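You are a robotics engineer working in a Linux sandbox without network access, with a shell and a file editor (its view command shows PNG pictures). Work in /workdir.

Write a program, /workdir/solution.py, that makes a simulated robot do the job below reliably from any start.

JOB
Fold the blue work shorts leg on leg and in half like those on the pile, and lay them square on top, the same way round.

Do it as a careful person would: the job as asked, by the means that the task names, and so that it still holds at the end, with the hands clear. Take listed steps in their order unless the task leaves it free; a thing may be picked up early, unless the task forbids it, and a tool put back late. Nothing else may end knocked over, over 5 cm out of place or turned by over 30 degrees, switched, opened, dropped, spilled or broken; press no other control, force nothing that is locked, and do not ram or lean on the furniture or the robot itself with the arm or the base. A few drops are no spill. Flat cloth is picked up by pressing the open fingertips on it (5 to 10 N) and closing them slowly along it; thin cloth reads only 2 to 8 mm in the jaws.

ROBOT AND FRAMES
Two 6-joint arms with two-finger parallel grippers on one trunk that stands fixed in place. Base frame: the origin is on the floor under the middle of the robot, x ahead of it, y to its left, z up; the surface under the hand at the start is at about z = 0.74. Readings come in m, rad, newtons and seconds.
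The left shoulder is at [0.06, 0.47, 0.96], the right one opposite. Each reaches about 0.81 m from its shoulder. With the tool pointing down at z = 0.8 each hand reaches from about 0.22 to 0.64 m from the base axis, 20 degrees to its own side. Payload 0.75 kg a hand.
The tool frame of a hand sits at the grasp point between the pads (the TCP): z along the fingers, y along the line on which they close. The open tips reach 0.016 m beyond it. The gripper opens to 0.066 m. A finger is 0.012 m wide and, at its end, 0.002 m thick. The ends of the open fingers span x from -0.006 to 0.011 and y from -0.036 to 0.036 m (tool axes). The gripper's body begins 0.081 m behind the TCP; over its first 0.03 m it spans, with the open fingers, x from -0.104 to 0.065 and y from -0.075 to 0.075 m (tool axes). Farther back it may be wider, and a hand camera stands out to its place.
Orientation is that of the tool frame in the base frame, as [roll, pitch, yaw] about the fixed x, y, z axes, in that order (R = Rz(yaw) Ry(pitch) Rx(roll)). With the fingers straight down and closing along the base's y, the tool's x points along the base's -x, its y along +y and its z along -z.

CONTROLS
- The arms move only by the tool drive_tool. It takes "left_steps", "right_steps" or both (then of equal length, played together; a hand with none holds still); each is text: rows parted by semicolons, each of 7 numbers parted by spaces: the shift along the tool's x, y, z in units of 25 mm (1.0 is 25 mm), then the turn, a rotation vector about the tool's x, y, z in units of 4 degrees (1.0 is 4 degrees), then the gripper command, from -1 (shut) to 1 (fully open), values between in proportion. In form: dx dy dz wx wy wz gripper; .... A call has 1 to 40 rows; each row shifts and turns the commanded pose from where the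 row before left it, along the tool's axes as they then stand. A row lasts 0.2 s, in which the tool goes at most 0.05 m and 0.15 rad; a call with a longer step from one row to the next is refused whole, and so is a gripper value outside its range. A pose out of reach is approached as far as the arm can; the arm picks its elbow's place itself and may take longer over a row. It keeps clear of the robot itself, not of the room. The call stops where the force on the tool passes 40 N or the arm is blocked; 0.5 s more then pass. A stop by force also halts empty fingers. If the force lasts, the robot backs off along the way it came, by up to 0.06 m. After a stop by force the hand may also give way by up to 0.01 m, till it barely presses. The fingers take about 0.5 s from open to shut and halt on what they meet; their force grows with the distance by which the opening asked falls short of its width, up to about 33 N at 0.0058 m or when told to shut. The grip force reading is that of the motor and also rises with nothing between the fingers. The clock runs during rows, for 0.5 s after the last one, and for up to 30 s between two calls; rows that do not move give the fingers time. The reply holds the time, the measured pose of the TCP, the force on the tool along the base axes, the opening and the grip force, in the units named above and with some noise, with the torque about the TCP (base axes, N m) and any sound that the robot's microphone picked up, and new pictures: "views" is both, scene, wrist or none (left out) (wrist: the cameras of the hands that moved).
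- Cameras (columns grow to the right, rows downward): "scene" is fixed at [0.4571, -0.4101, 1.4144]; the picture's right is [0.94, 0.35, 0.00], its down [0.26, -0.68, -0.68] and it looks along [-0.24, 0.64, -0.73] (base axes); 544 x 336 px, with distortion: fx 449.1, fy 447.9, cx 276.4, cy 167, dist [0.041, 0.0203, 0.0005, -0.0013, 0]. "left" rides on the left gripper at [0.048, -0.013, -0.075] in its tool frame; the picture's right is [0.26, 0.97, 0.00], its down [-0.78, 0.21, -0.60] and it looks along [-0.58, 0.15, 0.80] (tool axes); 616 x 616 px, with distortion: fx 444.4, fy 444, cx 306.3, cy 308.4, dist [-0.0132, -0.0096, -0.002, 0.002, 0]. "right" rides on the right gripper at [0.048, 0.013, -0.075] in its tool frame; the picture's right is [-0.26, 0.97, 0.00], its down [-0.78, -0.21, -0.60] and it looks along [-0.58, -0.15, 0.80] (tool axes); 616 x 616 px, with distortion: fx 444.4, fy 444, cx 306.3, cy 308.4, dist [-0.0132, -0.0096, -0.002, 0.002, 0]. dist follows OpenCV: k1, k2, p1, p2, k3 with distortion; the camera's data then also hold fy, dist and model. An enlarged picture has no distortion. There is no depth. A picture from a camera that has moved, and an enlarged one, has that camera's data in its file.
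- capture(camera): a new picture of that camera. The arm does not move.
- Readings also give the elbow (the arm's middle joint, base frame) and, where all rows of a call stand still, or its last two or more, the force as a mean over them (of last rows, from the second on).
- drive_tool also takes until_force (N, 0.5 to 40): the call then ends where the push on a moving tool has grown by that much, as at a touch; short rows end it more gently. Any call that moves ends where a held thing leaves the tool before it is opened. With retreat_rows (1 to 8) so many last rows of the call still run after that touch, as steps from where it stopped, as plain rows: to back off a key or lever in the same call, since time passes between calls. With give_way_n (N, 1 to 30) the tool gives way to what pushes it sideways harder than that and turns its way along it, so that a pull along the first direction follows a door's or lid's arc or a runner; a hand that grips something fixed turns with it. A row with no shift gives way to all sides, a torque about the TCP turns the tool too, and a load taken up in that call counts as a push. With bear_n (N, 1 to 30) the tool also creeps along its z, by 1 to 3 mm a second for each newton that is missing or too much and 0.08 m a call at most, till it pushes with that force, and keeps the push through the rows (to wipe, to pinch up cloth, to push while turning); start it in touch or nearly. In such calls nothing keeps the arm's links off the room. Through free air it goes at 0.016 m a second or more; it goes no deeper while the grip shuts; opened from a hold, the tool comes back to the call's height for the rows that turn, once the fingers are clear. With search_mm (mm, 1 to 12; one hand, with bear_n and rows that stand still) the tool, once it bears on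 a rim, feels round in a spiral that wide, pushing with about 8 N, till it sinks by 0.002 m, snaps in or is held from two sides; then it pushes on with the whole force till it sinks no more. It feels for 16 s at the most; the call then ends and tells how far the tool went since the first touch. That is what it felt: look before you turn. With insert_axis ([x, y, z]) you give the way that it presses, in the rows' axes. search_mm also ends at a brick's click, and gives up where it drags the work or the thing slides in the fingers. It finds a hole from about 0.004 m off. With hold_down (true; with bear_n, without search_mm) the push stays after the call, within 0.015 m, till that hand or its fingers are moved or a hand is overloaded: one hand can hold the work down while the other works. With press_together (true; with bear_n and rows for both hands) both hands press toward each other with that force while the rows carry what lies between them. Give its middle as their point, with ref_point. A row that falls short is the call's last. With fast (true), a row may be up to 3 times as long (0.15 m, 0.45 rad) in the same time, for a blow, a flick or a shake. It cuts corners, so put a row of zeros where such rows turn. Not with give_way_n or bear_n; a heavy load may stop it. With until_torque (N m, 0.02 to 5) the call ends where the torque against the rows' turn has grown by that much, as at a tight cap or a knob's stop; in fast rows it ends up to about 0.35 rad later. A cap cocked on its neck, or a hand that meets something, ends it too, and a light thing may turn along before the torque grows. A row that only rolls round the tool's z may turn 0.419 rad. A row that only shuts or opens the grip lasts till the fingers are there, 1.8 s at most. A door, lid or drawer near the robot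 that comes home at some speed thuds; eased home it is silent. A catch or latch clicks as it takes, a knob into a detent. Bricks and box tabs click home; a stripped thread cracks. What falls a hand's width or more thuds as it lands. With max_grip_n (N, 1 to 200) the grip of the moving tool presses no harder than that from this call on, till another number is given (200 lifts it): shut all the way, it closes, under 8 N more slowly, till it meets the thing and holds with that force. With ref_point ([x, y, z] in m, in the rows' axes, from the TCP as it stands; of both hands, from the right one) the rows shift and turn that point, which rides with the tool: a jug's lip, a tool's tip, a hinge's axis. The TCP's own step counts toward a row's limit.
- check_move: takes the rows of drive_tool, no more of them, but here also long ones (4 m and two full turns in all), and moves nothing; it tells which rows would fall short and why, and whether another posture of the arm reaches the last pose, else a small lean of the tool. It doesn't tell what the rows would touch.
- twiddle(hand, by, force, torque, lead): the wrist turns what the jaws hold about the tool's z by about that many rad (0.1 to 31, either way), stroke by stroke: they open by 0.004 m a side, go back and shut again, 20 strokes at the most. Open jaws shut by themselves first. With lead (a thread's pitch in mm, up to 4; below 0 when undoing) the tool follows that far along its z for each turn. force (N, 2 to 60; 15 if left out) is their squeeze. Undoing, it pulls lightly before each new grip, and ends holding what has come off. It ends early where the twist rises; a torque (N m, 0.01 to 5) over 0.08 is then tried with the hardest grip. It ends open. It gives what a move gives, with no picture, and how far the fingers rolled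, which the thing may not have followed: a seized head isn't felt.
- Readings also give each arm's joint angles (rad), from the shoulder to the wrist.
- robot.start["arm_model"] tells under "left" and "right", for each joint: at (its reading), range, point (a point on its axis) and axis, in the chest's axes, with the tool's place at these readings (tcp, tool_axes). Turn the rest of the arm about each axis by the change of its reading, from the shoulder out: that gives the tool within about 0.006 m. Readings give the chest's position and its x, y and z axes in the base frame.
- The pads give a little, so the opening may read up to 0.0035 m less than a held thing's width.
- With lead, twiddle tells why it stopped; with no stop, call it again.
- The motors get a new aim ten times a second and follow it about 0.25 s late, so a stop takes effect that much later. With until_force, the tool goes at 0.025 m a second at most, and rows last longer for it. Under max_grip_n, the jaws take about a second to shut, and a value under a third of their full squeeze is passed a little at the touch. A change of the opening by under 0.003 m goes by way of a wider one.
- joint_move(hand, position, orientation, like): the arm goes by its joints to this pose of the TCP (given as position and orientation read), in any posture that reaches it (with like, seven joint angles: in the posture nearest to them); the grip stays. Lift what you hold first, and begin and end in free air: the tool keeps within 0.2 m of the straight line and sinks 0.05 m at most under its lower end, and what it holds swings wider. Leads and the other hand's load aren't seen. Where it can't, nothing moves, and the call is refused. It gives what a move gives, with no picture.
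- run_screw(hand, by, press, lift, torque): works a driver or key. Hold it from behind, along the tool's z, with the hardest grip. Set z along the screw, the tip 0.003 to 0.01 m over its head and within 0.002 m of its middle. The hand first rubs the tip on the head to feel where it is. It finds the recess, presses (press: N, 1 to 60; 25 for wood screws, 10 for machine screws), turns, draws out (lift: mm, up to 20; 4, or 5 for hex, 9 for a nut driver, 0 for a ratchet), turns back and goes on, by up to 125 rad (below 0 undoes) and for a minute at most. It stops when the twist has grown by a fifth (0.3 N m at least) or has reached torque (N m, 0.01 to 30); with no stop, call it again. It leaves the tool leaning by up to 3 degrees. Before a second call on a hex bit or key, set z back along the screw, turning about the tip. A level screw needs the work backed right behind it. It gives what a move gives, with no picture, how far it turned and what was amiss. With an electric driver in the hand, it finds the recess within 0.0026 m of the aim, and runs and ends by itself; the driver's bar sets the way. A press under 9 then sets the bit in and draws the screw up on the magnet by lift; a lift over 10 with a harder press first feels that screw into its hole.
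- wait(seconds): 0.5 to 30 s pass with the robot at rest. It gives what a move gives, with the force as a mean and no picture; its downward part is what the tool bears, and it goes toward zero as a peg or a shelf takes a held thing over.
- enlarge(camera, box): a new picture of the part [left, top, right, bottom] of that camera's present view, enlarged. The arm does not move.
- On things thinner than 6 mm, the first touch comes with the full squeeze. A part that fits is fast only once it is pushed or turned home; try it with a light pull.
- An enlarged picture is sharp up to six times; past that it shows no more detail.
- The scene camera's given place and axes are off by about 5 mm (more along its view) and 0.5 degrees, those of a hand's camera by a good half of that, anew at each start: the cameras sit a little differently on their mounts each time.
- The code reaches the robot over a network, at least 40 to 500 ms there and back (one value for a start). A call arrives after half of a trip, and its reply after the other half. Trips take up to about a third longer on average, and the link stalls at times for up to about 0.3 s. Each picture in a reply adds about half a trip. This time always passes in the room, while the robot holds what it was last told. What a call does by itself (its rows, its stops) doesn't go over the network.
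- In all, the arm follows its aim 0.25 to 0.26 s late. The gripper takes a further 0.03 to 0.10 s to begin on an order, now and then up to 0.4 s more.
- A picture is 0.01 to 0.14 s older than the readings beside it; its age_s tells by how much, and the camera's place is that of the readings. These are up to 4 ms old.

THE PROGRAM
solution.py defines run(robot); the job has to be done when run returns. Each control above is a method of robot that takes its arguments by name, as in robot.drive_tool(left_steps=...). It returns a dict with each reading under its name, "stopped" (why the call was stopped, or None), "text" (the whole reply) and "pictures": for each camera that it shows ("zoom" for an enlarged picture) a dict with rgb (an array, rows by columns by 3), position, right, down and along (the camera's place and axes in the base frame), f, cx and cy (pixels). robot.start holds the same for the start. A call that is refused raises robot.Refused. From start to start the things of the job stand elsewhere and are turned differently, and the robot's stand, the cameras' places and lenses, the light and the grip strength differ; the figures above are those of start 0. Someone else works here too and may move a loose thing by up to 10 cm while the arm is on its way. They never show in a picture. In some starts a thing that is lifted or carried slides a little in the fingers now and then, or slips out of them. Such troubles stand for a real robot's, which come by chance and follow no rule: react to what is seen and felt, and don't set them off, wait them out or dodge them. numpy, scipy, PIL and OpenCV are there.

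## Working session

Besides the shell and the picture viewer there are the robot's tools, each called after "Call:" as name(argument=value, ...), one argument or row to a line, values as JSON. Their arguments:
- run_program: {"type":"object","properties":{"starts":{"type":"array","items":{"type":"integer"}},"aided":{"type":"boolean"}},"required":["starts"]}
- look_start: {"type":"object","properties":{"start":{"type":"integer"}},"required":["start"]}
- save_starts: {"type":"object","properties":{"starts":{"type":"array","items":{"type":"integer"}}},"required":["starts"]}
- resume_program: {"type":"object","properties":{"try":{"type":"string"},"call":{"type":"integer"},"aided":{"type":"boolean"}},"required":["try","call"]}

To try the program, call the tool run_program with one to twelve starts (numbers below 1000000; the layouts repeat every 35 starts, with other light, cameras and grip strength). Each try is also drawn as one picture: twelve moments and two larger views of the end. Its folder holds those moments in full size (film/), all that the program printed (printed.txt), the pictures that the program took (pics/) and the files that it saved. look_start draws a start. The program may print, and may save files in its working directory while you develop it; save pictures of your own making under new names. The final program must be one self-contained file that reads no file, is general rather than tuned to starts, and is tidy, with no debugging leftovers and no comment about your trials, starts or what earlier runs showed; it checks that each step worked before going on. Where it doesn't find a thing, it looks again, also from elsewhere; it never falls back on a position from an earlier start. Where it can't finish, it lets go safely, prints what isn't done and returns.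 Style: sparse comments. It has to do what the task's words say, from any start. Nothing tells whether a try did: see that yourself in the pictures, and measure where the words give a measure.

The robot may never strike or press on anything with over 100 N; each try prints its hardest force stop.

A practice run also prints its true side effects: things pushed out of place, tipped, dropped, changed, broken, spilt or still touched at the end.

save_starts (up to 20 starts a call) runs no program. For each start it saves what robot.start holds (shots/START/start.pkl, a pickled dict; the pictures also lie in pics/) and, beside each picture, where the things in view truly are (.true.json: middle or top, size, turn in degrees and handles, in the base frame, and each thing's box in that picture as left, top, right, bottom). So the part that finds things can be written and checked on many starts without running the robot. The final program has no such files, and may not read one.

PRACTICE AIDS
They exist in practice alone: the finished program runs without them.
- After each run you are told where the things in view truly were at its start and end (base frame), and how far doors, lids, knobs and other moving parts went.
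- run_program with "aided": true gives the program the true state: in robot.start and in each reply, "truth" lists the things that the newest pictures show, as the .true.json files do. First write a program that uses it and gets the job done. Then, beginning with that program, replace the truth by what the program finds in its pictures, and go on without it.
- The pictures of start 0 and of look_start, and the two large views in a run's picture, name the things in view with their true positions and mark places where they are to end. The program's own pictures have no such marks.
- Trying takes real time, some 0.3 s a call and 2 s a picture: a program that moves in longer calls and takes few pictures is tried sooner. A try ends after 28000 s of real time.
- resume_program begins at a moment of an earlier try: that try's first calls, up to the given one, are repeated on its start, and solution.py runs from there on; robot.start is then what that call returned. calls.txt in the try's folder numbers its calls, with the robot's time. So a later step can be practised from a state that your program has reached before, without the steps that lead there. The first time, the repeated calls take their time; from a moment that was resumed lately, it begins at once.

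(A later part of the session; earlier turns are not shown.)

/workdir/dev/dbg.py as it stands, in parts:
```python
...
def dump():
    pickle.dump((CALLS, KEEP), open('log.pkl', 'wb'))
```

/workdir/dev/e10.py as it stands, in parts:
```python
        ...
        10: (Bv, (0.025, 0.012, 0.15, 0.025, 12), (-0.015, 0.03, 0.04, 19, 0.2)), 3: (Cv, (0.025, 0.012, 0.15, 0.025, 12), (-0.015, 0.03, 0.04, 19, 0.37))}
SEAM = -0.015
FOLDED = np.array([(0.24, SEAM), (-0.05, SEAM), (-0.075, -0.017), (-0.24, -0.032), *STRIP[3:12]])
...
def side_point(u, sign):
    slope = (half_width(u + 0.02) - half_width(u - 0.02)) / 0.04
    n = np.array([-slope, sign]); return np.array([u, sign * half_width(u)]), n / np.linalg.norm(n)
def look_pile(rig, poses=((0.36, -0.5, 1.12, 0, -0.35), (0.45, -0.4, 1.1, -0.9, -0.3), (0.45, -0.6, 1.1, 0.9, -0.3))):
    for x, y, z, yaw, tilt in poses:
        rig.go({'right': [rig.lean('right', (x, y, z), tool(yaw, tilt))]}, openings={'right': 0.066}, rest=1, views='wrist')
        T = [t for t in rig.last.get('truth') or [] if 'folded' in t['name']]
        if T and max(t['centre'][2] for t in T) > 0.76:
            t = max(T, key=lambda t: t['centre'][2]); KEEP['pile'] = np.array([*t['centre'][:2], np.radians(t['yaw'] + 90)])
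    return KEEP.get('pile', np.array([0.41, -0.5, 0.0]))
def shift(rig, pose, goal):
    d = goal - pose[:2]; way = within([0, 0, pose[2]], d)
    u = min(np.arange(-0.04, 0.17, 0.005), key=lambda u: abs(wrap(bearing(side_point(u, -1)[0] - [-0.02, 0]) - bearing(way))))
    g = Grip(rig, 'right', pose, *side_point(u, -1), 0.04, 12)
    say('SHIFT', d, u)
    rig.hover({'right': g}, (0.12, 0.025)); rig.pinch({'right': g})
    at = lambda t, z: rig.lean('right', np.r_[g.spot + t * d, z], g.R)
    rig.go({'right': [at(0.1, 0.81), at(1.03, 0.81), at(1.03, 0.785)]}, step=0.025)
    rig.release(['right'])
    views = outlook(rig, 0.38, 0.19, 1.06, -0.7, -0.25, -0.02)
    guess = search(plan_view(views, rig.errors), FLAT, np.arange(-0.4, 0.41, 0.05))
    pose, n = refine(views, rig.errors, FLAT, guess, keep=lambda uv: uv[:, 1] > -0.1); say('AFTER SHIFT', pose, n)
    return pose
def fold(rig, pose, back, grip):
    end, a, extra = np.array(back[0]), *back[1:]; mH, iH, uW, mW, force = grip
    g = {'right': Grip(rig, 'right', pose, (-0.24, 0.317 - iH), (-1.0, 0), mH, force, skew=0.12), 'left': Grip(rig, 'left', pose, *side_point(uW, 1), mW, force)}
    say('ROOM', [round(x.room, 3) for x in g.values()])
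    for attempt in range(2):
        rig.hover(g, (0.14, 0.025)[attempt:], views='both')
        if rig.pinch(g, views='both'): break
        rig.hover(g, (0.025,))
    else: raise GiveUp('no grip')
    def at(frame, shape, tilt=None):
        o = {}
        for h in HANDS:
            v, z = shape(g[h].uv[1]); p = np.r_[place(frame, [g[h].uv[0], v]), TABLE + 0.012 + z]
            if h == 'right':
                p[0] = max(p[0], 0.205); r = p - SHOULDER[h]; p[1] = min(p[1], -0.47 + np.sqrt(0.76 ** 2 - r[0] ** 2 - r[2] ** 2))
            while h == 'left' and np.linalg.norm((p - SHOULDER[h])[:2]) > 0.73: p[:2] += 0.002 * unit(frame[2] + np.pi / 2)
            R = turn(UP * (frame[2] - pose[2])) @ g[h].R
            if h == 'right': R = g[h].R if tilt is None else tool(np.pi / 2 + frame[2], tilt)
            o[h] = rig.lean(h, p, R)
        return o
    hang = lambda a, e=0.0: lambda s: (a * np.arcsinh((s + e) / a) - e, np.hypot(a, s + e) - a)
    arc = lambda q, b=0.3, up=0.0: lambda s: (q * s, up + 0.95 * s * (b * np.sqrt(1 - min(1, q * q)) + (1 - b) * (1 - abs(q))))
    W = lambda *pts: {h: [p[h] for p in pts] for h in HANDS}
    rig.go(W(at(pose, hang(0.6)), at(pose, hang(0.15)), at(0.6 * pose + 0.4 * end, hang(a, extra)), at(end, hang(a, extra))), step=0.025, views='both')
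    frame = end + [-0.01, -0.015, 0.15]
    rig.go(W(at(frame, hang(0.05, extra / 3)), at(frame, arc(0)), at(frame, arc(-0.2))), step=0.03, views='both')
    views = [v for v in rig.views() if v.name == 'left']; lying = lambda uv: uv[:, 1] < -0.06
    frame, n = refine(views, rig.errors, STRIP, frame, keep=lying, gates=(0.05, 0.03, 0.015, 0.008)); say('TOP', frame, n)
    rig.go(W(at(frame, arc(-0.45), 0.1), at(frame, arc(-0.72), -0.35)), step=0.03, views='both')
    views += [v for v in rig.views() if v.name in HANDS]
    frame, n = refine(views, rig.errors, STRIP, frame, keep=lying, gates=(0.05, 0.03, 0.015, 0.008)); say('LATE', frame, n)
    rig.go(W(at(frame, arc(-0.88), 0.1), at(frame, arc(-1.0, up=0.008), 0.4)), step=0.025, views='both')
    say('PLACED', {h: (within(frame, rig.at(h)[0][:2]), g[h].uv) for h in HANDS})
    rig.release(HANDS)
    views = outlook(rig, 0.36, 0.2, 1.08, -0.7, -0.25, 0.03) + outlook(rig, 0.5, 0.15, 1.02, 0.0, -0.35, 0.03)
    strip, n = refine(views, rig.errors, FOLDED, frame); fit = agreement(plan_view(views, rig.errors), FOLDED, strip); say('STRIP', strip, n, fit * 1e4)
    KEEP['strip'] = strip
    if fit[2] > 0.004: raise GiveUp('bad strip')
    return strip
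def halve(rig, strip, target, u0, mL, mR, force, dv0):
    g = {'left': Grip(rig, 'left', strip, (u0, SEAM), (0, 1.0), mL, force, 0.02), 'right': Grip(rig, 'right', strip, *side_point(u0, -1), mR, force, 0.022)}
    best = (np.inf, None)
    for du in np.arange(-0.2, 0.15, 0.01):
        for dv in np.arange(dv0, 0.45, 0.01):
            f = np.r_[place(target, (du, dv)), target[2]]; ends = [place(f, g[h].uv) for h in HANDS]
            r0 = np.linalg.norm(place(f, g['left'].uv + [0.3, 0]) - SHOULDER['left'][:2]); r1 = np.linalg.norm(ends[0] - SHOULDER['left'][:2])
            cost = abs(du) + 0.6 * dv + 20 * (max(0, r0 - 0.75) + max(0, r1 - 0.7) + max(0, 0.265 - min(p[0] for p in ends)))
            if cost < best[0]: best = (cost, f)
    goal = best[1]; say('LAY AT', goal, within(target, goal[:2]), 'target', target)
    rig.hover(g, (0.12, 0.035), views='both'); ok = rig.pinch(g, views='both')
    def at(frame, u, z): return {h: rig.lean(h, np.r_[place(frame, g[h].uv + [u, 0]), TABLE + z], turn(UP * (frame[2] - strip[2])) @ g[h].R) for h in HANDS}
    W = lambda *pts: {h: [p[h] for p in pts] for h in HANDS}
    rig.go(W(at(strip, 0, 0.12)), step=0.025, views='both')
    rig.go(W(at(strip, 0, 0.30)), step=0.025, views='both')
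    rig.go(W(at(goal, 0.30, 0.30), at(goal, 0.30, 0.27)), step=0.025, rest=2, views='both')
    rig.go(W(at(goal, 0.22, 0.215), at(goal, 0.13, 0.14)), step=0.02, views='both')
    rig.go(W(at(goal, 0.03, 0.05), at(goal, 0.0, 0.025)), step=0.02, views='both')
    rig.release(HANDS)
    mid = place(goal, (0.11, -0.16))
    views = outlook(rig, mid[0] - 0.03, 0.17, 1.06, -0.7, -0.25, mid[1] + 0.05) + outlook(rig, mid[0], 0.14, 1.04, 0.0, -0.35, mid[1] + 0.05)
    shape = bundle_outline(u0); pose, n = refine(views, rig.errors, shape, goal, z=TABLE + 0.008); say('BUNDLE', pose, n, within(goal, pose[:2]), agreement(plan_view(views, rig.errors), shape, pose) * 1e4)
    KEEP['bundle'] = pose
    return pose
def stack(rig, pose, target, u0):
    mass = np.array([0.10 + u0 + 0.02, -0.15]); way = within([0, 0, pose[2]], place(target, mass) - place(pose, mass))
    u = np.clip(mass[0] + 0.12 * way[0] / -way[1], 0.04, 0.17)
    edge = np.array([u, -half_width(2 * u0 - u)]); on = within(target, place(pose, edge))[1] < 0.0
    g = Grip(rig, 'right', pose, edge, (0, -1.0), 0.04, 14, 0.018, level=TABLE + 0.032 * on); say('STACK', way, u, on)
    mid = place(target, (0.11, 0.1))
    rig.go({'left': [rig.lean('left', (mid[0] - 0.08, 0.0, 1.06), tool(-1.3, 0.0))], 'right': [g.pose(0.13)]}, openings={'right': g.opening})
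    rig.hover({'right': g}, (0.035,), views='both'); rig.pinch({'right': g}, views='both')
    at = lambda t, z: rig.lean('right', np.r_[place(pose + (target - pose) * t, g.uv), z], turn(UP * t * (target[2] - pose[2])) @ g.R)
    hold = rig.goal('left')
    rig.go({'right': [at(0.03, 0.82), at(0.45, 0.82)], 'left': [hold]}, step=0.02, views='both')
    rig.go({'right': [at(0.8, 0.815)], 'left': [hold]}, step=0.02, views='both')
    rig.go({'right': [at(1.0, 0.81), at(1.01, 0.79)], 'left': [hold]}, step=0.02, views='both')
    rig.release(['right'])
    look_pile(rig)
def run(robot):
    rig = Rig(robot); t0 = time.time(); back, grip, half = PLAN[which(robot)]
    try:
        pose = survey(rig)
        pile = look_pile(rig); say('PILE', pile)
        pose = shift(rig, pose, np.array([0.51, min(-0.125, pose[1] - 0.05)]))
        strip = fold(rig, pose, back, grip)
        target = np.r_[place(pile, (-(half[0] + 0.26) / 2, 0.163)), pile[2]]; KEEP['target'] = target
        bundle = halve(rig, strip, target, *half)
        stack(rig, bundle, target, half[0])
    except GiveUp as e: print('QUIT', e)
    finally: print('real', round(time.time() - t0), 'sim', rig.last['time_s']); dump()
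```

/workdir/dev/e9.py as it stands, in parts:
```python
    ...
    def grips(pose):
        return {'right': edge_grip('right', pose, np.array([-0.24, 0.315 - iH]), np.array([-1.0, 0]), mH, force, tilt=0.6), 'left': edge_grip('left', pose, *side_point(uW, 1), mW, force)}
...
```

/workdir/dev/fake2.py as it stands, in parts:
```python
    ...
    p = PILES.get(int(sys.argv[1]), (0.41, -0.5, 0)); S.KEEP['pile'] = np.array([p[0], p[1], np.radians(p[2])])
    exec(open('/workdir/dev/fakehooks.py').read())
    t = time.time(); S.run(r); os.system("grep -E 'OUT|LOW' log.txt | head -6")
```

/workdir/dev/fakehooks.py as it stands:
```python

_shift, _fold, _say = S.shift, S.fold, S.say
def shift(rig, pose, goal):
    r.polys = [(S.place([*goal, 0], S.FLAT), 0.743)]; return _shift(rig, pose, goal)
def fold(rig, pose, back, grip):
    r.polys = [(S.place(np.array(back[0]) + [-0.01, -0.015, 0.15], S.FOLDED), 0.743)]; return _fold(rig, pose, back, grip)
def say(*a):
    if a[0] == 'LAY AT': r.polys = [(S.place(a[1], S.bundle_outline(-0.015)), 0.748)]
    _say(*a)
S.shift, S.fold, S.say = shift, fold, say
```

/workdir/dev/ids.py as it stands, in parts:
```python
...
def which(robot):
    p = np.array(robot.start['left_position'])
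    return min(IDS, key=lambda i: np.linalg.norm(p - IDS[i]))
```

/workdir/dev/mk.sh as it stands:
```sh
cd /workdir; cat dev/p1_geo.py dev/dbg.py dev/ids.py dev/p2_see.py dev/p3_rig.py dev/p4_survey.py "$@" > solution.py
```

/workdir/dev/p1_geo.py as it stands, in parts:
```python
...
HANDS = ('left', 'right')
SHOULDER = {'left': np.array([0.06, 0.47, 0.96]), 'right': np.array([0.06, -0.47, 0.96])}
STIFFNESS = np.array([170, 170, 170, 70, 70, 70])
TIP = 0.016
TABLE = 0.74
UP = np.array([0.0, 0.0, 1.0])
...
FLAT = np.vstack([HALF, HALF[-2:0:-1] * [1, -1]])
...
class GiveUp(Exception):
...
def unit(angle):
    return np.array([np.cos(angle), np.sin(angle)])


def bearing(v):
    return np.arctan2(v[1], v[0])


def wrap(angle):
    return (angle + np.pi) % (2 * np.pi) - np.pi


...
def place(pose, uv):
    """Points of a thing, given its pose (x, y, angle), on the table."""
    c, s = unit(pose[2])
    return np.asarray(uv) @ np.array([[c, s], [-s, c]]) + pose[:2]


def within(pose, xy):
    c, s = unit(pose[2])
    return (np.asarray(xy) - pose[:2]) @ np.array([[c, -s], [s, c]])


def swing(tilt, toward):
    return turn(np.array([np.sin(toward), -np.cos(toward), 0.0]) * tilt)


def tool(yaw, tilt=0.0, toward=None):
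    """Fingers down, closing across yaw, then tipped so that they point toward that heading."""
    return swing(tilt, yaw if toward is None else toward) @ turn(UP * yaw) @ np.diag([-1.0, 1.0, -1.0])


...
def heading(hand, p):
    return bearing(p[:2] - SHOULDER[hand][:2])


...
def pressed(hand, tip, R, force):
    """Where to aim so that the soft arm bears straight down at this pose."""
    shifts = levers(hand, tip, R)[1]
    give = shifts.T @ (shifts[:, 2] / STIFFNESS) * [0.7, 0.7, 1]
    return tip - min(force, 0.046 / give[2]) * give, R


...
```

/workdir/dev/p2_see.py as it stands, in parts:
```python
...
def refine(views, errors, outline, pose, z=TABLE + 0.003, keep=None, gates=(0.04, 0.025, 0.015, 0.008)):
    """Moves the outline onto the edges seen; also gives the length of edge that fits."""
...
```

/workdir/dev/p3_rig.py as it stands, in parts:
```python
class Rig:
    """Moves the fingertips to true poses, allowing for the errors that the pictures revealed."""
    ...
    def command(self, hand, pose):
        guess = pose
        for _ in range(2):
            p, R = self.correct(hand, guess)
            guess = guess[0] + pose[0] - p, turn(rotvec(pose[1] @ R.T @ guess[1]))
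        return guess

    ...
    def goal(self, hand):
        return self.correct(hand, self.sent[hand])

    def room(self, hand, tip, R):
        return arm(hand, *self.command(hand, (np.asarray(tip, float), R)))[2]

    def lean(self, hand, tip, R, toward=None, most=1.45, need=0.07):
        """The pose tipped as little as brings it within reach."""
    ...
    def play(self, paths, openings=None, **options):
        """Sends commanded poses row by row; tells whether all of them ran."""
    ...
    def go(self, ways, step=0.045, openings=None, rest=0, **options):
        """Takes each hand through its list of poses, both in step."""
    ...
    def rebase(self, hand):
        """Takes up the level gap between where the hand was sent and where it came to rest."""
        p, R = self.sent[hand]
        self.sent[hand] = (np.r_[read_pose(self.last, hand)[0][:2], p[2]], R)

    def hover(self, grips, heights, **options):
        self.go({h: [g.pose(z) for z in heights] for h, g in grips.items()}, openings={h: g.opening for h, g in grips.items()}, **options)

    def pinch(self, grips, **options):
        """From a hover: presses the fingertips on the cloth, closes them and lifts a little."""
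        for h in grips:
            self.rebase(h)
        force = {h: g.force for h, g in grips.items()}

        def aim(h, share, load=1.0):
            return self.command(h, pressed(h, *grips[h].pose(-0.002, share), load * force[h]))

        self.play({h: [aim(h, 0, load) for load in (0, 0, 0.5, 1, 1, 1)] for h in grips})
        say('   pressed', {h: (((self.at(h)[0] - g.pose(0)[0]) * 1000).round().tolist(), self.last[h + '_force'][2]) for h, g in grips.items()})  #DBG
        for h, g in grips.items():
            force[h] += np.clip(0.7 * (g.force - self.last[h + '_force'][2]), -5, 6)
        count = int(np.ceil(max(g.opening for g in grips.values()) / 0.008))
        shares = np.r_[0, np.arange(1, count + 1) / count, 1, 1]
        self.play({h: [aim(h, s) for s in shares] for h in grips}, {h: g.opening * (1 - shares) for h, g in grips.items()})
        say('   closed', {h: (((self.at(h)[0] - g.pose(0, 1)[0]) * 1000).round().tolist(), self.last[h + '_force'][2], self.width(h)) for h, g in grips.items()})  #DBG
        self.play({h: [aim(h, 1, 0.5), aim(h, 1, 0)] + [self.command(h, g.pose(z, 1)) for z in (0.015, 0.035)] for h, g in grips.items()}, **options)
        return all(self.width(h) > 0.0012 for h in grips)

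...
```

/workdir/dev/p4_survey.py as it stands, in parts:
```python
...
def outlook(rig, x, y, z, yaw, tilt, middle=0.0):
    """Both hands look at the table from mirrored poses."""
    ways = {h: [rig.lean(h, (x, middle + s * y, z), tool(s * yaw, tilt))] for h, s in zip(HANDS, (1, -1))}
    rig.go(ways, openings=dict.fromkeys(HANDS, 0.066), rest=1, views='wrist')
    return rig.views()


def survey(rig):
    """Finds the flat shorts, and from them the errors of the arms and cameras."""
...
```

View /workdir/pics/m.png

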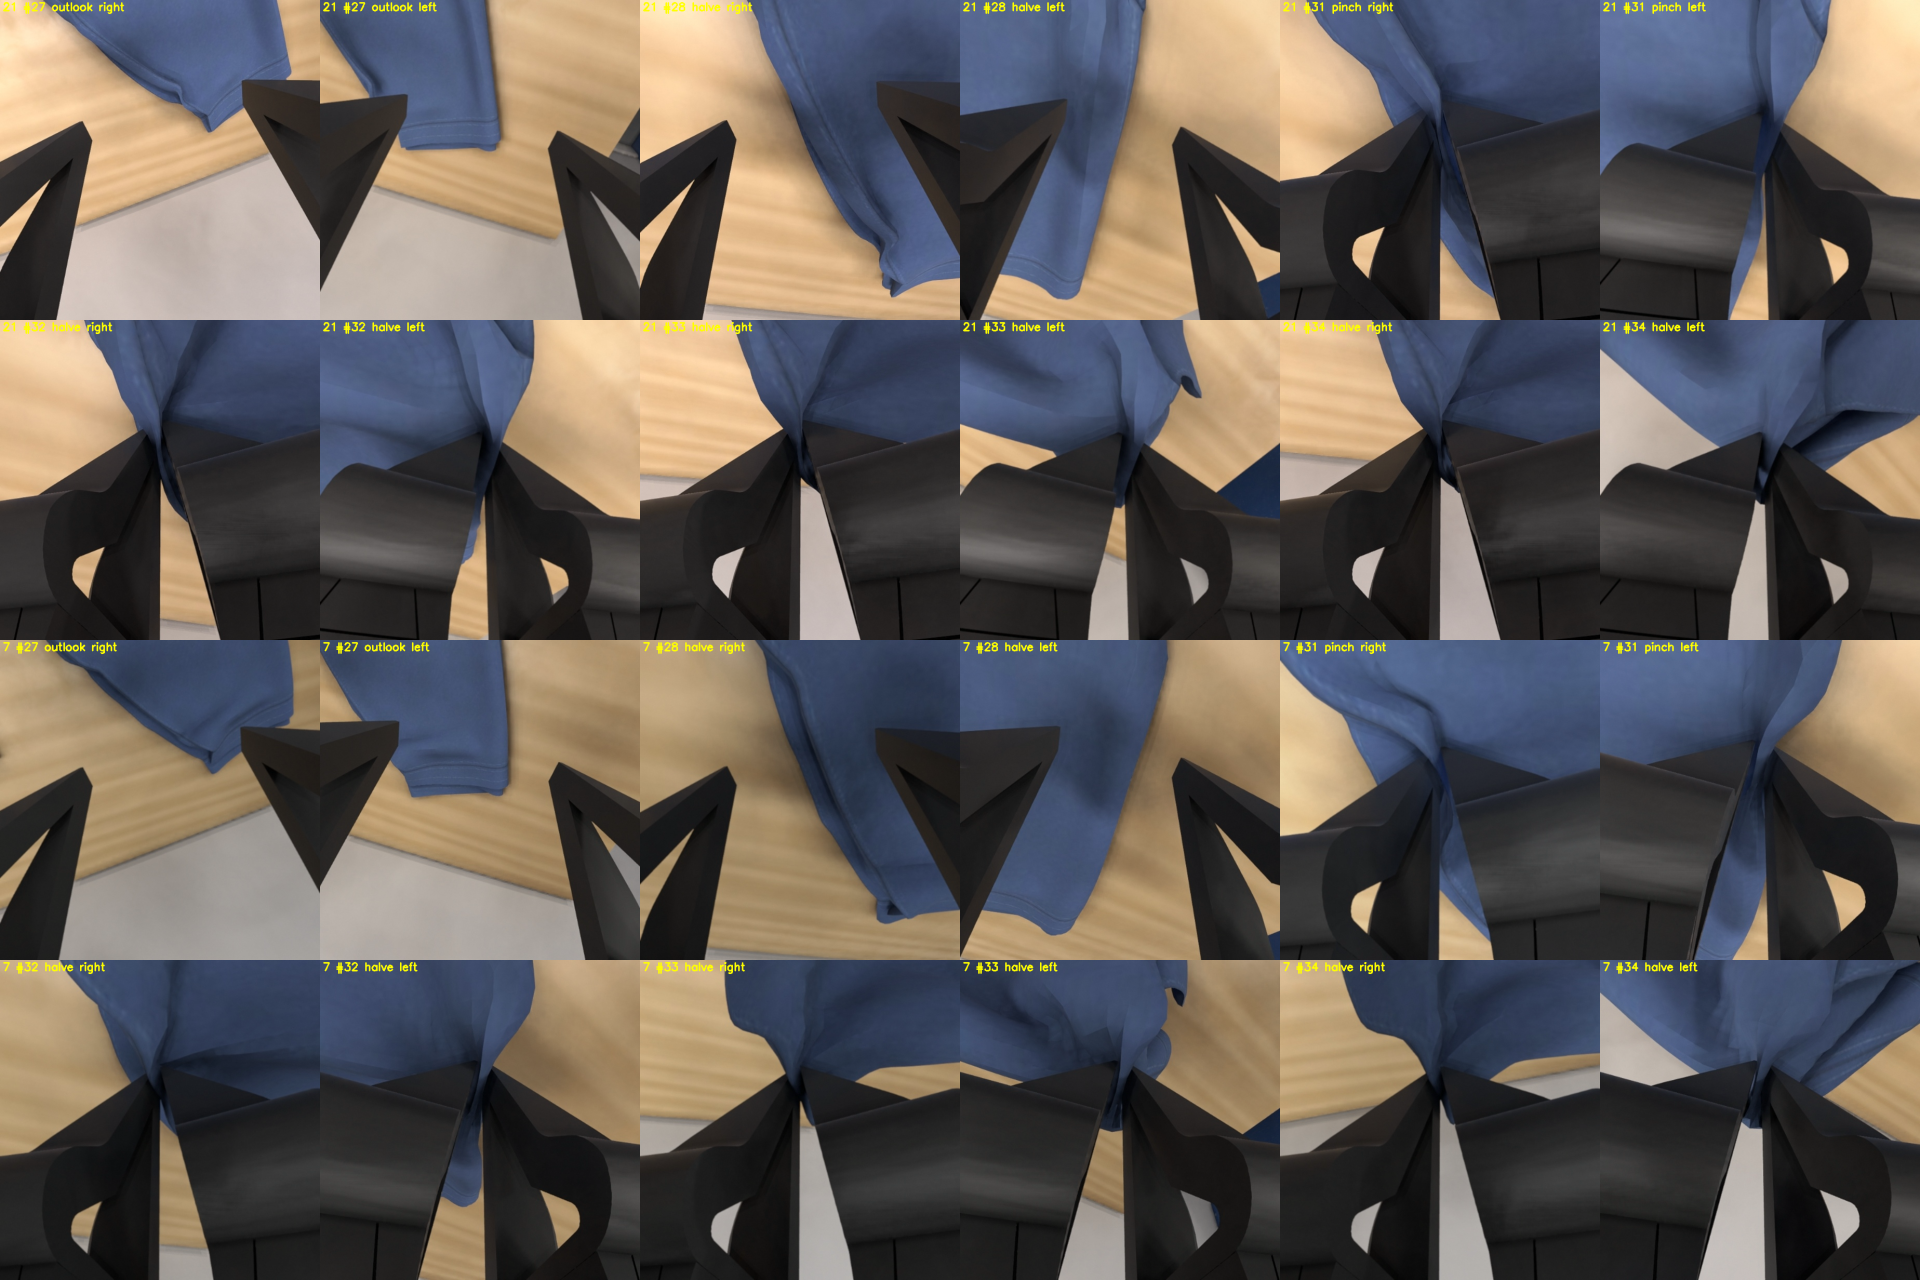

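```bash
cd /workdir; python3 - <<'E'
g = open('dev/p1_geo.py').read()
g = g.replace("[170, 170, 170, 70, 70, 70]", "[320, 320, 320, 130, 130, 130]").replace("min(force, 0.046 / give[2])", "min(force, 0.035 / give[2])")
open('dev/p1_geo.py', 'w').write(g)
s = open('dev/p3_rig.py').read()
s = s[:s.index("    def pinch(")] + '''    def pinch(self, grips, lift=0.035, **options):
        """From a hover: presses the fingertips on the cloth, closes them and lifts a little."""
        for h in grips:
            self.rebase(h)
        force = {h: g.force for h, g in grips.items()}

        def aim(h, share, load=1.0, lag=0.0):
            tip, R = pressed(h, *grips[h].pose(-0.002, share), load * force[h])
            return self.command(h, (tip - lag * grips[h].outward, R))

        self.play({h: [aim(h, 0, load) for load in (0, 0, 0.5, 1, 1)] for h in grips})
        say('   pressed', {h: (((self.at(h)[0] - g.pose(0)[0]) * 1000).round().tolist(), self.last[h + '_force'][2]) for h, g in grips.items()})  #DBG
        for h, g in grips.items():
            force[h] += np.clip(0.7 * (g.force - self.last[h + '_force'][2]), -5, 6)
        count = int(np.ceil(max(g.opening + g.slide for g in grips.values()) / 0.008))
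        shares = np.r_[0, np.arange(1, count + 1) / count, 1, 1]
        self.play({h: [aim(h, s, lag=0.005 * (s > 0)) for s in shares] for h in grips}, {h: [g.width(s) for s in shares] for h, g in grips.items()})
        say('   closed', {h: (((self.at(h)[0] - g.pose(0, 1)[0]) * 1000).round().tolist(), self.last[h + '_force'][2], self.width(h)) for h, g in grips.items()})  #DBG
        self.play({h: [aim(h, 1, 0.3)] + [self.command(h, g.pose(z, 1)) for z in np.arange(0.005, lift + 0.01, 0.015)] for h, g in grips.items()}, **options)
        say('   lifted', {h: self.width(h) for h in grips})  #DBG
        return all(0.0012 < self.width(h) < 0.03 for h in grips)

    def release(self, hands, opening=0.03, rise=0.07, back=(0, 0, 0), **options):
        self.play({h: [self.sent[h]] * 2 for h in hands}, {h: [opening] * 2 for h in hands})
        self.go({h: [(self.goal(h)[0] + back, self.goal(h)[1]), (self.goal(h)[0] + back + UP * rise, self.goal(h)[1])] for h in hands}, step=0.03, **options)


class Grip:
    """A pinch across an edge: one finger stays on the cloth at a spot, the other closes in from outside."""

    def __init__(self, rig, hand, frame, edge, normal, opening, force, margin=0.014, roll=0.0, slide=0.0, sweep=1.0, grow=0.0, level=TABLE, skew=0.0):
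        self.opening, self.force, self.roll, self.slide, self.sweep, self.grow = opening, force, roll, slide, sweep, grow
        self.uv = np.asarray(edge) + (margin - slide - sweep * opening * np.cos(roll)) * np.asarray(normal)
        self.spot = place(frame, self.uv)
        self.tip = np.r_[self.spot, level]
        outward = frame[2] + bearing(normal) + skew
        near = heading(hand, self.spot)
        yaw = near + wrap(2 * (outward + np.pi / 2 - near)) / 2
        self.outward = np.r_[unit(outward), 0.0]
        best = (-np.inf, None)
        for tilt in np.arange(0, 0.87, 0.03):
            self.upright = tool(yaw, tilt)
            ends = [pressed(hand, *self.pose(0), force + 5), self.pose(0.05, 1)]
            best = max(best, (min(0.07, *(rig.room(hand, *end) for end in ends)), self.upright), key=lambda b: b[0])
        self.room, self.upright = best
        self.R = self.pose(0, 1)[1]

    def width(self, share):
        return min(self.opening, (1 - share) * (self.opening + self.slide))

    def pose(self, height, share=0.0):
        width = self.width(share)
        Q = swing(self.roll + self.grow * (1 - width / self.opening), bearing(-self.outward))
        R = Q @ self.upright
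        left = (1 - share) * (self.opening + self.slide) - width + self.sweep * width * np.cos(self.roll)
        lowest = R[:, 0] * (0.0025 - 0.0085 * np.clip(4 * R[2, 0], -1, 1))
        return self.tip + self.outward * left - Q @ self.outward * width / 2 - lowest + UP * height, R

'''
open('dev/p3_rig.py', 'w').write(s)

s = open('dev/e10.py').read()
head = '''A = ((0.44, 0.17, 0.2), 0.11, 0.06); Bv = ((0.44, 0.175, 0.12), 0.09, 0.11); Cv = ((0.445, 0.175, 0.28), 0.15, 0.0)
D = np.radians
SCOOPS = [dict(roll=D(8), force=10, opening=0.06), dict(roll=D(15), force=10, opening=0.06), dict(roll=D(25), force=10, opening=0.06), dict(roll=D(15), force=17, opening=0.06),
          dict(roll=D(25), force=10, opening=0.045, slide=0.02), dict(roll=D(35), force=8, opening=0.04, slide=0.03, sweep=0.7), dict(roll=D(45), force=7, opening=0.04, slide=0.05, sweep=0.0),
          dict(roll=0, force=25, opening=0.06), dict(roll=D(32), force=10, opening=0.066), dict(roll=D(8), grow=D(25), force=10, opening=0.06),
          dict(roll=D(42), force=7, opening=0.066, slide=0.02), dict(roll=0, force=25, opening=0.066, margin=-0.008)]
STARTS = [31, 20, 11, 26, 24, 12, 21, 17, 7, 19, 10, 3]
'''
mid = s[s.index("SEAM = -0.015"):s.index("def shift(")]
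new = '''def shift(rig, pose, goal, bias):
    d = goal - pose[:2]; way = within([0, 0, pose[2]], d)
    u = np.clip(bias + 0.1 * way[0] / max(-way[1], 0.01), -0.15, 0.13)
    g = {'right': Grip(rig, 'right', pose, *side_point(u, -1), 0.054, 10), 'left': Grip(rig, 'left', pose, *side_point(0.13, 1), 0.039, 10)}
    say('SHIFT', d, u)
    rig.hover(g, (0.12, 0.025))
    for attempt in range(2):
        if rig.pinch(g, 0.02): break
        rig.hover(g, (0.025,))
    else: raise GiveUp('no grip')
    end = np.r_[goal, 0.0]
    at = lambda t, z: {h: rig.lean(h, np.r_[place(pose + (end - pose) * t, g[h].uv), z if h == 'right' else 0.76], g[h].R) for h in HANDS}
    rig.go(W(at(0.1, 0.82), at(1.0, 0.82), at(1.0, 0.79)), step=0.025)
    rig.release(['right'])
    rig.go({'right': [rig.lean('right', (0.33, -0.06, 1.0), tool(1.3, -0.1))]}, openings={'right': 0.066}, rest=1, views='wrist')
    pose, n = refine(rig.views(), rig.errors, FLAT, end, keep=lambda uv: (uv[:, 1] > 0) & (uv[:, 0] < 0)); say('AFTER SHIFT', pose, n, place(pose, (-0.24, 0.317)))
    return pose, g['left']
W = lambda *pts: {h: [p[h] for p in pts] for h in HANDS}
'''
fold = s[s.index("def fold("):s.index("def halve(")]
fold = fold[:fold.index("    end, a")].replace("back, grip", "back, held") + '''    end, a, extra = np.array(back[0]), *back[1:]
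    g = {'right': Grip(rig, 'right', pose, (-0.24, 0.303), (-1.0, 0), 0.044, 9, skew=0.12)}
    for attempt in range(2):
        rig.hover(g, (0.1, 0.025)[attempt:], views='wrist')
        if rig.pinch(g, 0.02): break
        rig.hover(g, (0.025,))
    else: raise GiveUp('no grip')
    g['left'] = held
''' + fold[fold.index("    def at(frame, shape"):].replace("    W = lambda *pts: {h: [p[h] for p in pts] for h in HANDS}\n", "").replace("0.36, 0.2, 1.08, -0.7, -0.25, 0.03)", "0.36, 0.2, 1.08, -0.7, -0.25, 0.0)")
trial = '''def trials(rig, strip, ks):
    best = (0, ks[0])
    rig.go({'left': [rig.lean('left', (0.35, 0.3, 1.05), tool(-1.0, 0.0))]})
    for k, u in zip(ks, (-0.17, 0.09, -0.06)):
        g = Grip(rig, 'right', strip, *side_point(u, -1), **{'margin': 0.018, **SCOOPS[k]}); G = {'right': g}
        rig.hover(G, (0.07, 0.03)); rig.pinch(G, 0.065, views='wrist'); w = rig.width('right'); say('TRIAL', k, u, w)
        best = max(best, (w, k))
        rig.go({'right': [(g.pose(0.015, 1)[0] + 0.015 * g.outward, g.R)]}, step=0.025)
        rig.release(['right'], rise=0.05, back=0.035 * g.outward * (g.roll > 0.2))
    views = outlook(rig, 0.36, 0.2, 1.08, -0.7, -0.25)
    return refine(views, rig.errors, FOLDED, strip)[0], {'margin': 0.018, **SCOOPS[best[1]]}
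'''
rest = s[s.index("def halve("):s.index("def run(")]
rest = rest.replace("u0, mL, mR, force, dv0", "u0, scoop, dv0").replace("(0, 1.0), mL, force, 0.02)", "(0, 1.0), 0.05, 10, 0.018, roll=D(15))").replace("*side_point(u0, -1), mR, force, 0.022)", "*side_point(u0, -1), **scoop)")
rest = rest.replace("    W = lambda *pts: {h: [p[h] for p in pts] for h in HANDS}\n", "").replace("def stack(rig, pose, target, u0)", "def stack(rig, pose, target, u0, scoop)")
rest = rest.replace("(0, -1.0), 0.04, 14, 0.018, level=TABLE + 0.032 * on)", "(0, -1.0), **{**scoop, 'roll': min(scoop['roll'], D(32))})")
rest = rest.replace("    rig.release(HANDS)\n    mid", "    rig.play({h: [rig.sent[h]] * 2 for h in HANDS}, {h: [0.035] * 2 for h in HANDS}); rig.go({h: [(rig.goal(h)[0] - z * 0.05 * rig.goal(h)[1][:, 2] + UP * up, rig.goal(h)[1]) for z, up in ((1, -0.02), (1, 0.05))] for h in HANDS}, step=0.03)\n    mid")
rest = rest.replace("outlook(rig, mid[0] - 0.03, 0.17, 1.06, -0.7, -0.25, mid[1] + 0.05)", "outlook(rig, mid[0] - 0.08, 0.19, 1.06, -0.9, -0.2, mid[1] + 0.03)").replace("rig.release(['right'])\n    look_pile", "rig.release(['right'], back=0.035 * g.outward)\n    look_pile")
run = '''def run(robot):
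    rig = Rig(robot); t0 = time.time(); i = STARTS.index(which(robot)); u0 = -0.015
    try:
        pose = survey(rig)
        pile = look_pile(rig, ((0.36, -0.5, 1.12, 0, -0.35),)); say('PILE', pile)
        pose, held = shift(rig, pose, np.array([0.512, min(-0.115, pose[1] - 0.01)]), (-0.1, -0.04, 0.02)[i // 4])
        strip = fold(rig, pose, (A, Bv, Cv)[i % 3], held)
        strip, scoop = trials(rig, strip, [i, (i + 4) % 12, (i + 7) % 12]); say('SCOOP', scoop)
        target = np.r_[place(pile, (-(u0 + 0.26) / 2, 0.163)), pile[2]]; KEEP['target'] = target
        bundle = halve(rig, strip, target, u0, scoop, 0.39)
        stack(rig, bundle, target, u0, scoop)
    except GiveUp as e: print('QUIT', e)
    finally: print('real', round(time.time() - t0), 'sim', rig.last['time_s']); dump()
'''
open('dev/e11.py', 'w').write(head + mid + new + fold + trial + rest + run)
h = open('dev/fakehooks.py').read().replace("def shift(rig, pose, goal):", "def shift(rig, pose, goal, *a):").replace("_shift(rig, pose, goal)", "_shift(rig, pose, goal, *a)")
open('dev/fakehooks.py', 'w').write(h)
E
sh dev/mk.sh dev/e11.py; for s in 31 20 11 26 24 12 21 17 7 19 10 3; do echo == $s; python3 dev/fake2.py $s 2>&1 | tail -8; done; cat /tmp/fk/log.txt | cut -c1-110 | grep -E 'fold|shift|SHIFT|trials'
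```

```text
== 31
real 6 sim 167.00000000000006
== 20
real 6 sim 167.40000000000003
== 11
LOW ROOM right [ 0.635 -0.036  0.79 ] -0.036
ROW OUT right -0.03639971823541699
ROW OUT right -0.17825300027647906
ROW OUT right -0.19297530616307568
ROW OUT right -0.12314550950183234
LOW ROOM right [ 0.617 -0.018  0.777] -0.025
real 6 sim 169.60000000000002
== 26
ROW OUT right -0.0051806924657107345
real 6 sim 171.0
== 24
ROW OUT right -0.003748008874110864
real 6 sim 169.00000000000006
== 12
ROW OUT right -0.04775642046844908
ROW OUT right -0.018073819430727722
real 6 sim 167.40000000000003
== 21
ROW OUT right -0.0017852136520590117
ROW OUT right -0.0834575372235514
ROW OUT right -0.10070435206148524
ROW OUT right -0.08340104911109392
real 6 sim 171.00000000000003
== 17
real 6 sim 167.00000000000006
== 7
real 6 sim 168.20000000000005
== 19
ROW OUT right -0.004249198633557327
real 6 sim 166.60000000000002
== 10
real 6 sim 168.4
== 3
real 6 sim 169.4
SHIFT [ 0.092 -0.105] 0.10779430019165853
#6 [16.6] shift r p=[ 0.524 -0.245  0.765] e=[0. 0. 0.] tilt=0 F=[0.6, 0.1, -0.9] w=0.054001200000000006
#6 [16.6] shift l p=[0.55  0.221 0.765] e=[ 0. -0.  0.] tilt=0 F=[-0.6, -0.4, -0.5] w=0.038999400000000004
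#10 [25.6] shift l p=[0.631 0.1   0.76 ] e=[0. 0. 0.] tilt=28 F=[-0.6, -0.4, -0.5] w=0.007
#10 [25.6] shift r p=[ 0.603 -0.327  0.79 ] e=[ 0. -0.  0.] tilt=0 F=[0.6, 0.1, -0.9] w=0.007
#13 [31.4] shift r p=[ 0.33 -0.06  1.  ] e=[ 0. -0.  0.] tilt=6 F=[0.6, 0.1, -0.9] w=0.066
AFTER SHIFT [ 0.512 -0.115 -0.001] 0.8 [0.272 0.202]
#14 [34.2] fold r p=[0.279 0.193 0.773] e=[0. 0. 0.] tilt=46 F=[0.6, 0.1, -0.9] w=0.0439989
#18 [45.6] fold l p=[0.511 0.374 0.864] e=[-0. -0.  0.] tilt=0 F=[-0.6, -0.4, -0.5] w=0.007
#18 [45.6] fold r p=[0.205 0.276 0.94 ] e=[-0. -0.  0.] tilt=61 F=[0.6, 0.1, -0.9] w=0.007
#19 [48.8] fold l p=[0.561 0.171 0.926] e=[-0. -0.  0.] tilt=9 F=[-0.6, -0.4, -0.5] w=0.007
#19 [48.8] fold r p=[0.269 0.017 0.998] e=[-0. -0.  0.] tilt=46 F=[0.6, 0.1, -0.9] w=0.007
#20 [51.6] fold l p=[0.607 0.069 0.834] e=[ 0. -0.  0.] tilt=28 F=[-0.6, -0.4, -0.5] w=0.007
#20 [51.6] fold r p=[ 0.334 -0.125  0.868] e=[-0. -0.  0.] tilt=20 F=[0.6, 0.1, -0.9] w=0.007
#21 [53.8] fold l p=[0.631 0.017 0.76 ] e=[ 0. -0.  0.] tilt=46 F=[-0.6, -0.4, -0.5] w=0.007
#21 [53.8] fold r p=[ 0.37  -0.202  0.76 ] e=[-0.  0.  0.] tilt=23 F=[0.6, 0.1, -0.9] w=0.007
#26 [64.8] trials l p=[0.35 0.3  1.05] e=[-0. -0. -0.] tilt=0 F=[-0.6, -0.4, -0.5] w=0.066
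#27 [67.0] trials r p=[ 0.392 -0.156  0.77 ] e=[-0.  0.  0.] tilt=0 F=[0.6, 0.1, -0.9] w=0.066
#31 [75.4] trials r p=[ 0.383 -0.14   0.755] e=[-0.  0.  0.] tilt=0 F=[0.6, 0.1, -0.9] w=0.007
#34 [80.4] trials r p=[ 0.622 -0.023  0.786] e=[-0. -0.  0.] tilt=50 F=[0.6, 0.1, -0.9] w=0.0600006
#38 [88.6] trials r p=[ 0.612 -0.013  0.763] e=[0. 0. 0.] tilt=50 F=[0.6, 0.1, -0.9] w=0.007
#41 [93.8] trials r p=[ 0.512 -0.13   0.785] e=[-0.  0.  0.] tilt=46 F=[0.6, 0.1, -0.9] w=0.0399993
#45 [102.8] trials r p=[ 0.497 -0.116  0.756] e=[0. 0. 0.] tilt=46 F=[0.6, 0.1, -0.9] w=0.007
```

```bash
cd /workdir; ls; ls dev; wc -l dev/*.py; cat dev/p1_geo.py
```

```text
dev
pics
runs
shots
solution.py
start0
base0.py
base1.py
base2.py
dbg.py
e1.py
e10.py
e11.py
e2.py
e3.py
e4.py
e5.py
e6.py
e7.py
e8.py
e9.py
fake.py
fake2.py
fakehooks.py
ids.py
mk.sh
mont.py
mos.py
p1_geo.py
p2_see.py
p3_rig.py
p4_survey.py
raw.py
see0.py
st.py
viz.py
    76 dev/base0.py
    63 dev/base1.py
   132 dev/base2.py
    18 dev/dbg.py
    25 dev/e1.py
   127 dev/e10.py
   141 dev/e11.py
    27 dev/e2.py
    37 dev/e3.py
    64 dev/e4.py
    38 dev/e5.py
   121 dev/e6.py
    41 dev/e7.py
    70 dev/e8.py
    62 dev/e9.py
    32 dev/fake.py
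    45 dev/fake2.py
    10 dev/fakehooks.py
     4 dev/ids.py
    16 dev/mont.py
    38 dev/mos.py
   115 dev/p1_geo.py
   174 dev/p2_see.py
   168 dev/p3_rig.py
    27 dev/p4_survey.py
    11 dev/raw.py
    32 dev/see0.py
    15 dev/st.py
    29 dev/viz.py
  1758 total
import numpy as np
import cv2
from scipy.optimize import least_squares
from scipy.spatial.transform import Rotation as Rot

HANDS = ('left', 'right')
SHOULDER = {'left': np.array([0.06, 0.47, 0.96]), 'right': np.array([0.06, -0.47, 0.96])}
STIFFNESS = np.array([320, 320, 320, 130, 130, 130])
TIP = 0.016
TABLE = 0.74
UP = np.array([0.0, 0.0, 1.0])

# Outlines: u runs from the hems to the waist, v to the left.
HALF = np.array([(0.24, 0.0), (0.24, 0.198), (0.197, 0.2), (0.15, 0.227), (0.1, 0.252), (0.05, 0.269), (0.0, 0.281),
                 (-0.052, 0.288), (-0.07, 0.301), (-0.24, 0.317), (-0.24, 0.032), (-0.075, 0.017), (-0.05, 0.0)])
FLAT = np.vstack([HALF, HALF[-2:0:-1] * [1, -1]])
STRIP = HALF[::-1] * [1, -1]


class GiveUp(Exception):
    pass


def unit(angle):
    return np.array([np.cos(angle), np.sin(angle)])


def bearing(v):
    return np.arctan2(v[1], v[0])


def wrap(angle):
    return (angle + np.pi) % (2 * np.pi) - np.pi


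def turn(rotvec):
    return cv2.Rodrigues(np.asarray(rotvec, float))[0]


def rotvec(R):
    return Rot.from_matrix(R).as_rotvec()


def place(pose, uv):
    """Points of a thing, given its pose (x, y, angle), on the table."""
    c, s = unit(pose[2])
    return np.asarray(uv) @ np.array([[c, s], [-s, c]]) + pose[:2]


def within(pose, xy):
    c, s = unit(pose[2])
    return (np.asarray(xy) - pose[:2]) @ np.array([[c, -s], [s, c]])


def swing(tilt, toward):
    return turn(np.array([np.sin(toward), -np.cos(toward), 0.0]) * tilt)


def tool(yaw, tilt=0.0, toward=None):
    """Fingers down, closing across yaw, then tipped so that they point toward that heading."""
    return swing(tilt, yaw if toward is None else toward) @ turn(UP * yaw) @ np.diag([-1.0, 1.0, -1.0])


def between(a, b, share):
    return a[0] + (b[0] - a[0]) * share, a[1] @ turn(rotvec(a[1].T @ b[1]) * share)


def strides(a, b, step, spin):
    """The number of rows from one pose to another."""
    angle = np.linalg.norm(rotvec(a[1].T @ b[1]))
    return max(1, int(np.ceil(max((np.linalg.norm(b[0] - a[0]) + TIP * angle) / step, angle / spin))))


def heading(hand, p):
    return bearing(p[:2] - SHOULDER[hand][:2])


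def arm(hand, tip, R):
    """The joints' axes, a point on each, and the angle left to the nearest joint limit."""
    upper, fore, crank = 0.3059, 0.3, 0.1974
    base, z = SHOULDER[hand], R[:, 2]
    wrist = tip - (0.2 + TIP) * z
    w = wrist - base
    r, d = np.hypot(w[0], w[1]), np.linalg.norm(w)
    out = np.array([w[0] / r, w[1] / r, 0.0])
    side = np.array([-out[1], out[0], 0.0])
    lift = np.arctan2(r, w[2]) - np.arccos(np.clip((upper ** 2 + d * d - fore ** 2) / (2 * upper * d), -1, 1))
    bend = np.pi - np.arccos(np.clip((upper ** 2 + fore ** 2 - d * d) / (2 * upper * fore), -1, 1))
    elbow = base + upper * (np.sin(lift) * out + np.cos(lift) * UP)
    along = np.sin(lift + bend) * out + np.cos(lift + bend) * UP
    under = np.cos(lift + bend) * out - np.sin(lift + bend) * UP
    pitch = np.cross(along, z)
    pitch /= np.linalg.norm(pitch) + 1e-9
    room = min(under @ z - 0.1, 1.2217 + crank - lift, 4 * (0.603 - d), 2.199 - np.arccos(np.clip(along @ z, -1, 1)), 2.9 - bend)
    return np.array([UP, side, side, along, pitch, z]), np.array([base, base, elbow, wrist, wrist, wrist]), room


def levers(hand, tip, R):
    """How the tool turns and shifts for each joint's error."""
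    axes, points, _ = arm(hand, tip, R)
    return axes, np.cross(axes, tip - points)


def pressed(hand, tip, R, force):
    """Where to aim so that the soft arm bears straight down at this pose."""
    shifts = levers(hand, tip, R)[1]
    give = shifts.T @ (shifts[:, 2] / STIFFNESS) * [0.7, 0.7, 1]
    return tip - min(force, 0.035 / give[2]) * give, R


def read_pose(reply, hand):
    R = Rot.from_euler('xyz', reply[hand + '_orientation']).as_matrix()
    return np.array(reply[hand + '_position']) + TIP * R[:, 2], R
```

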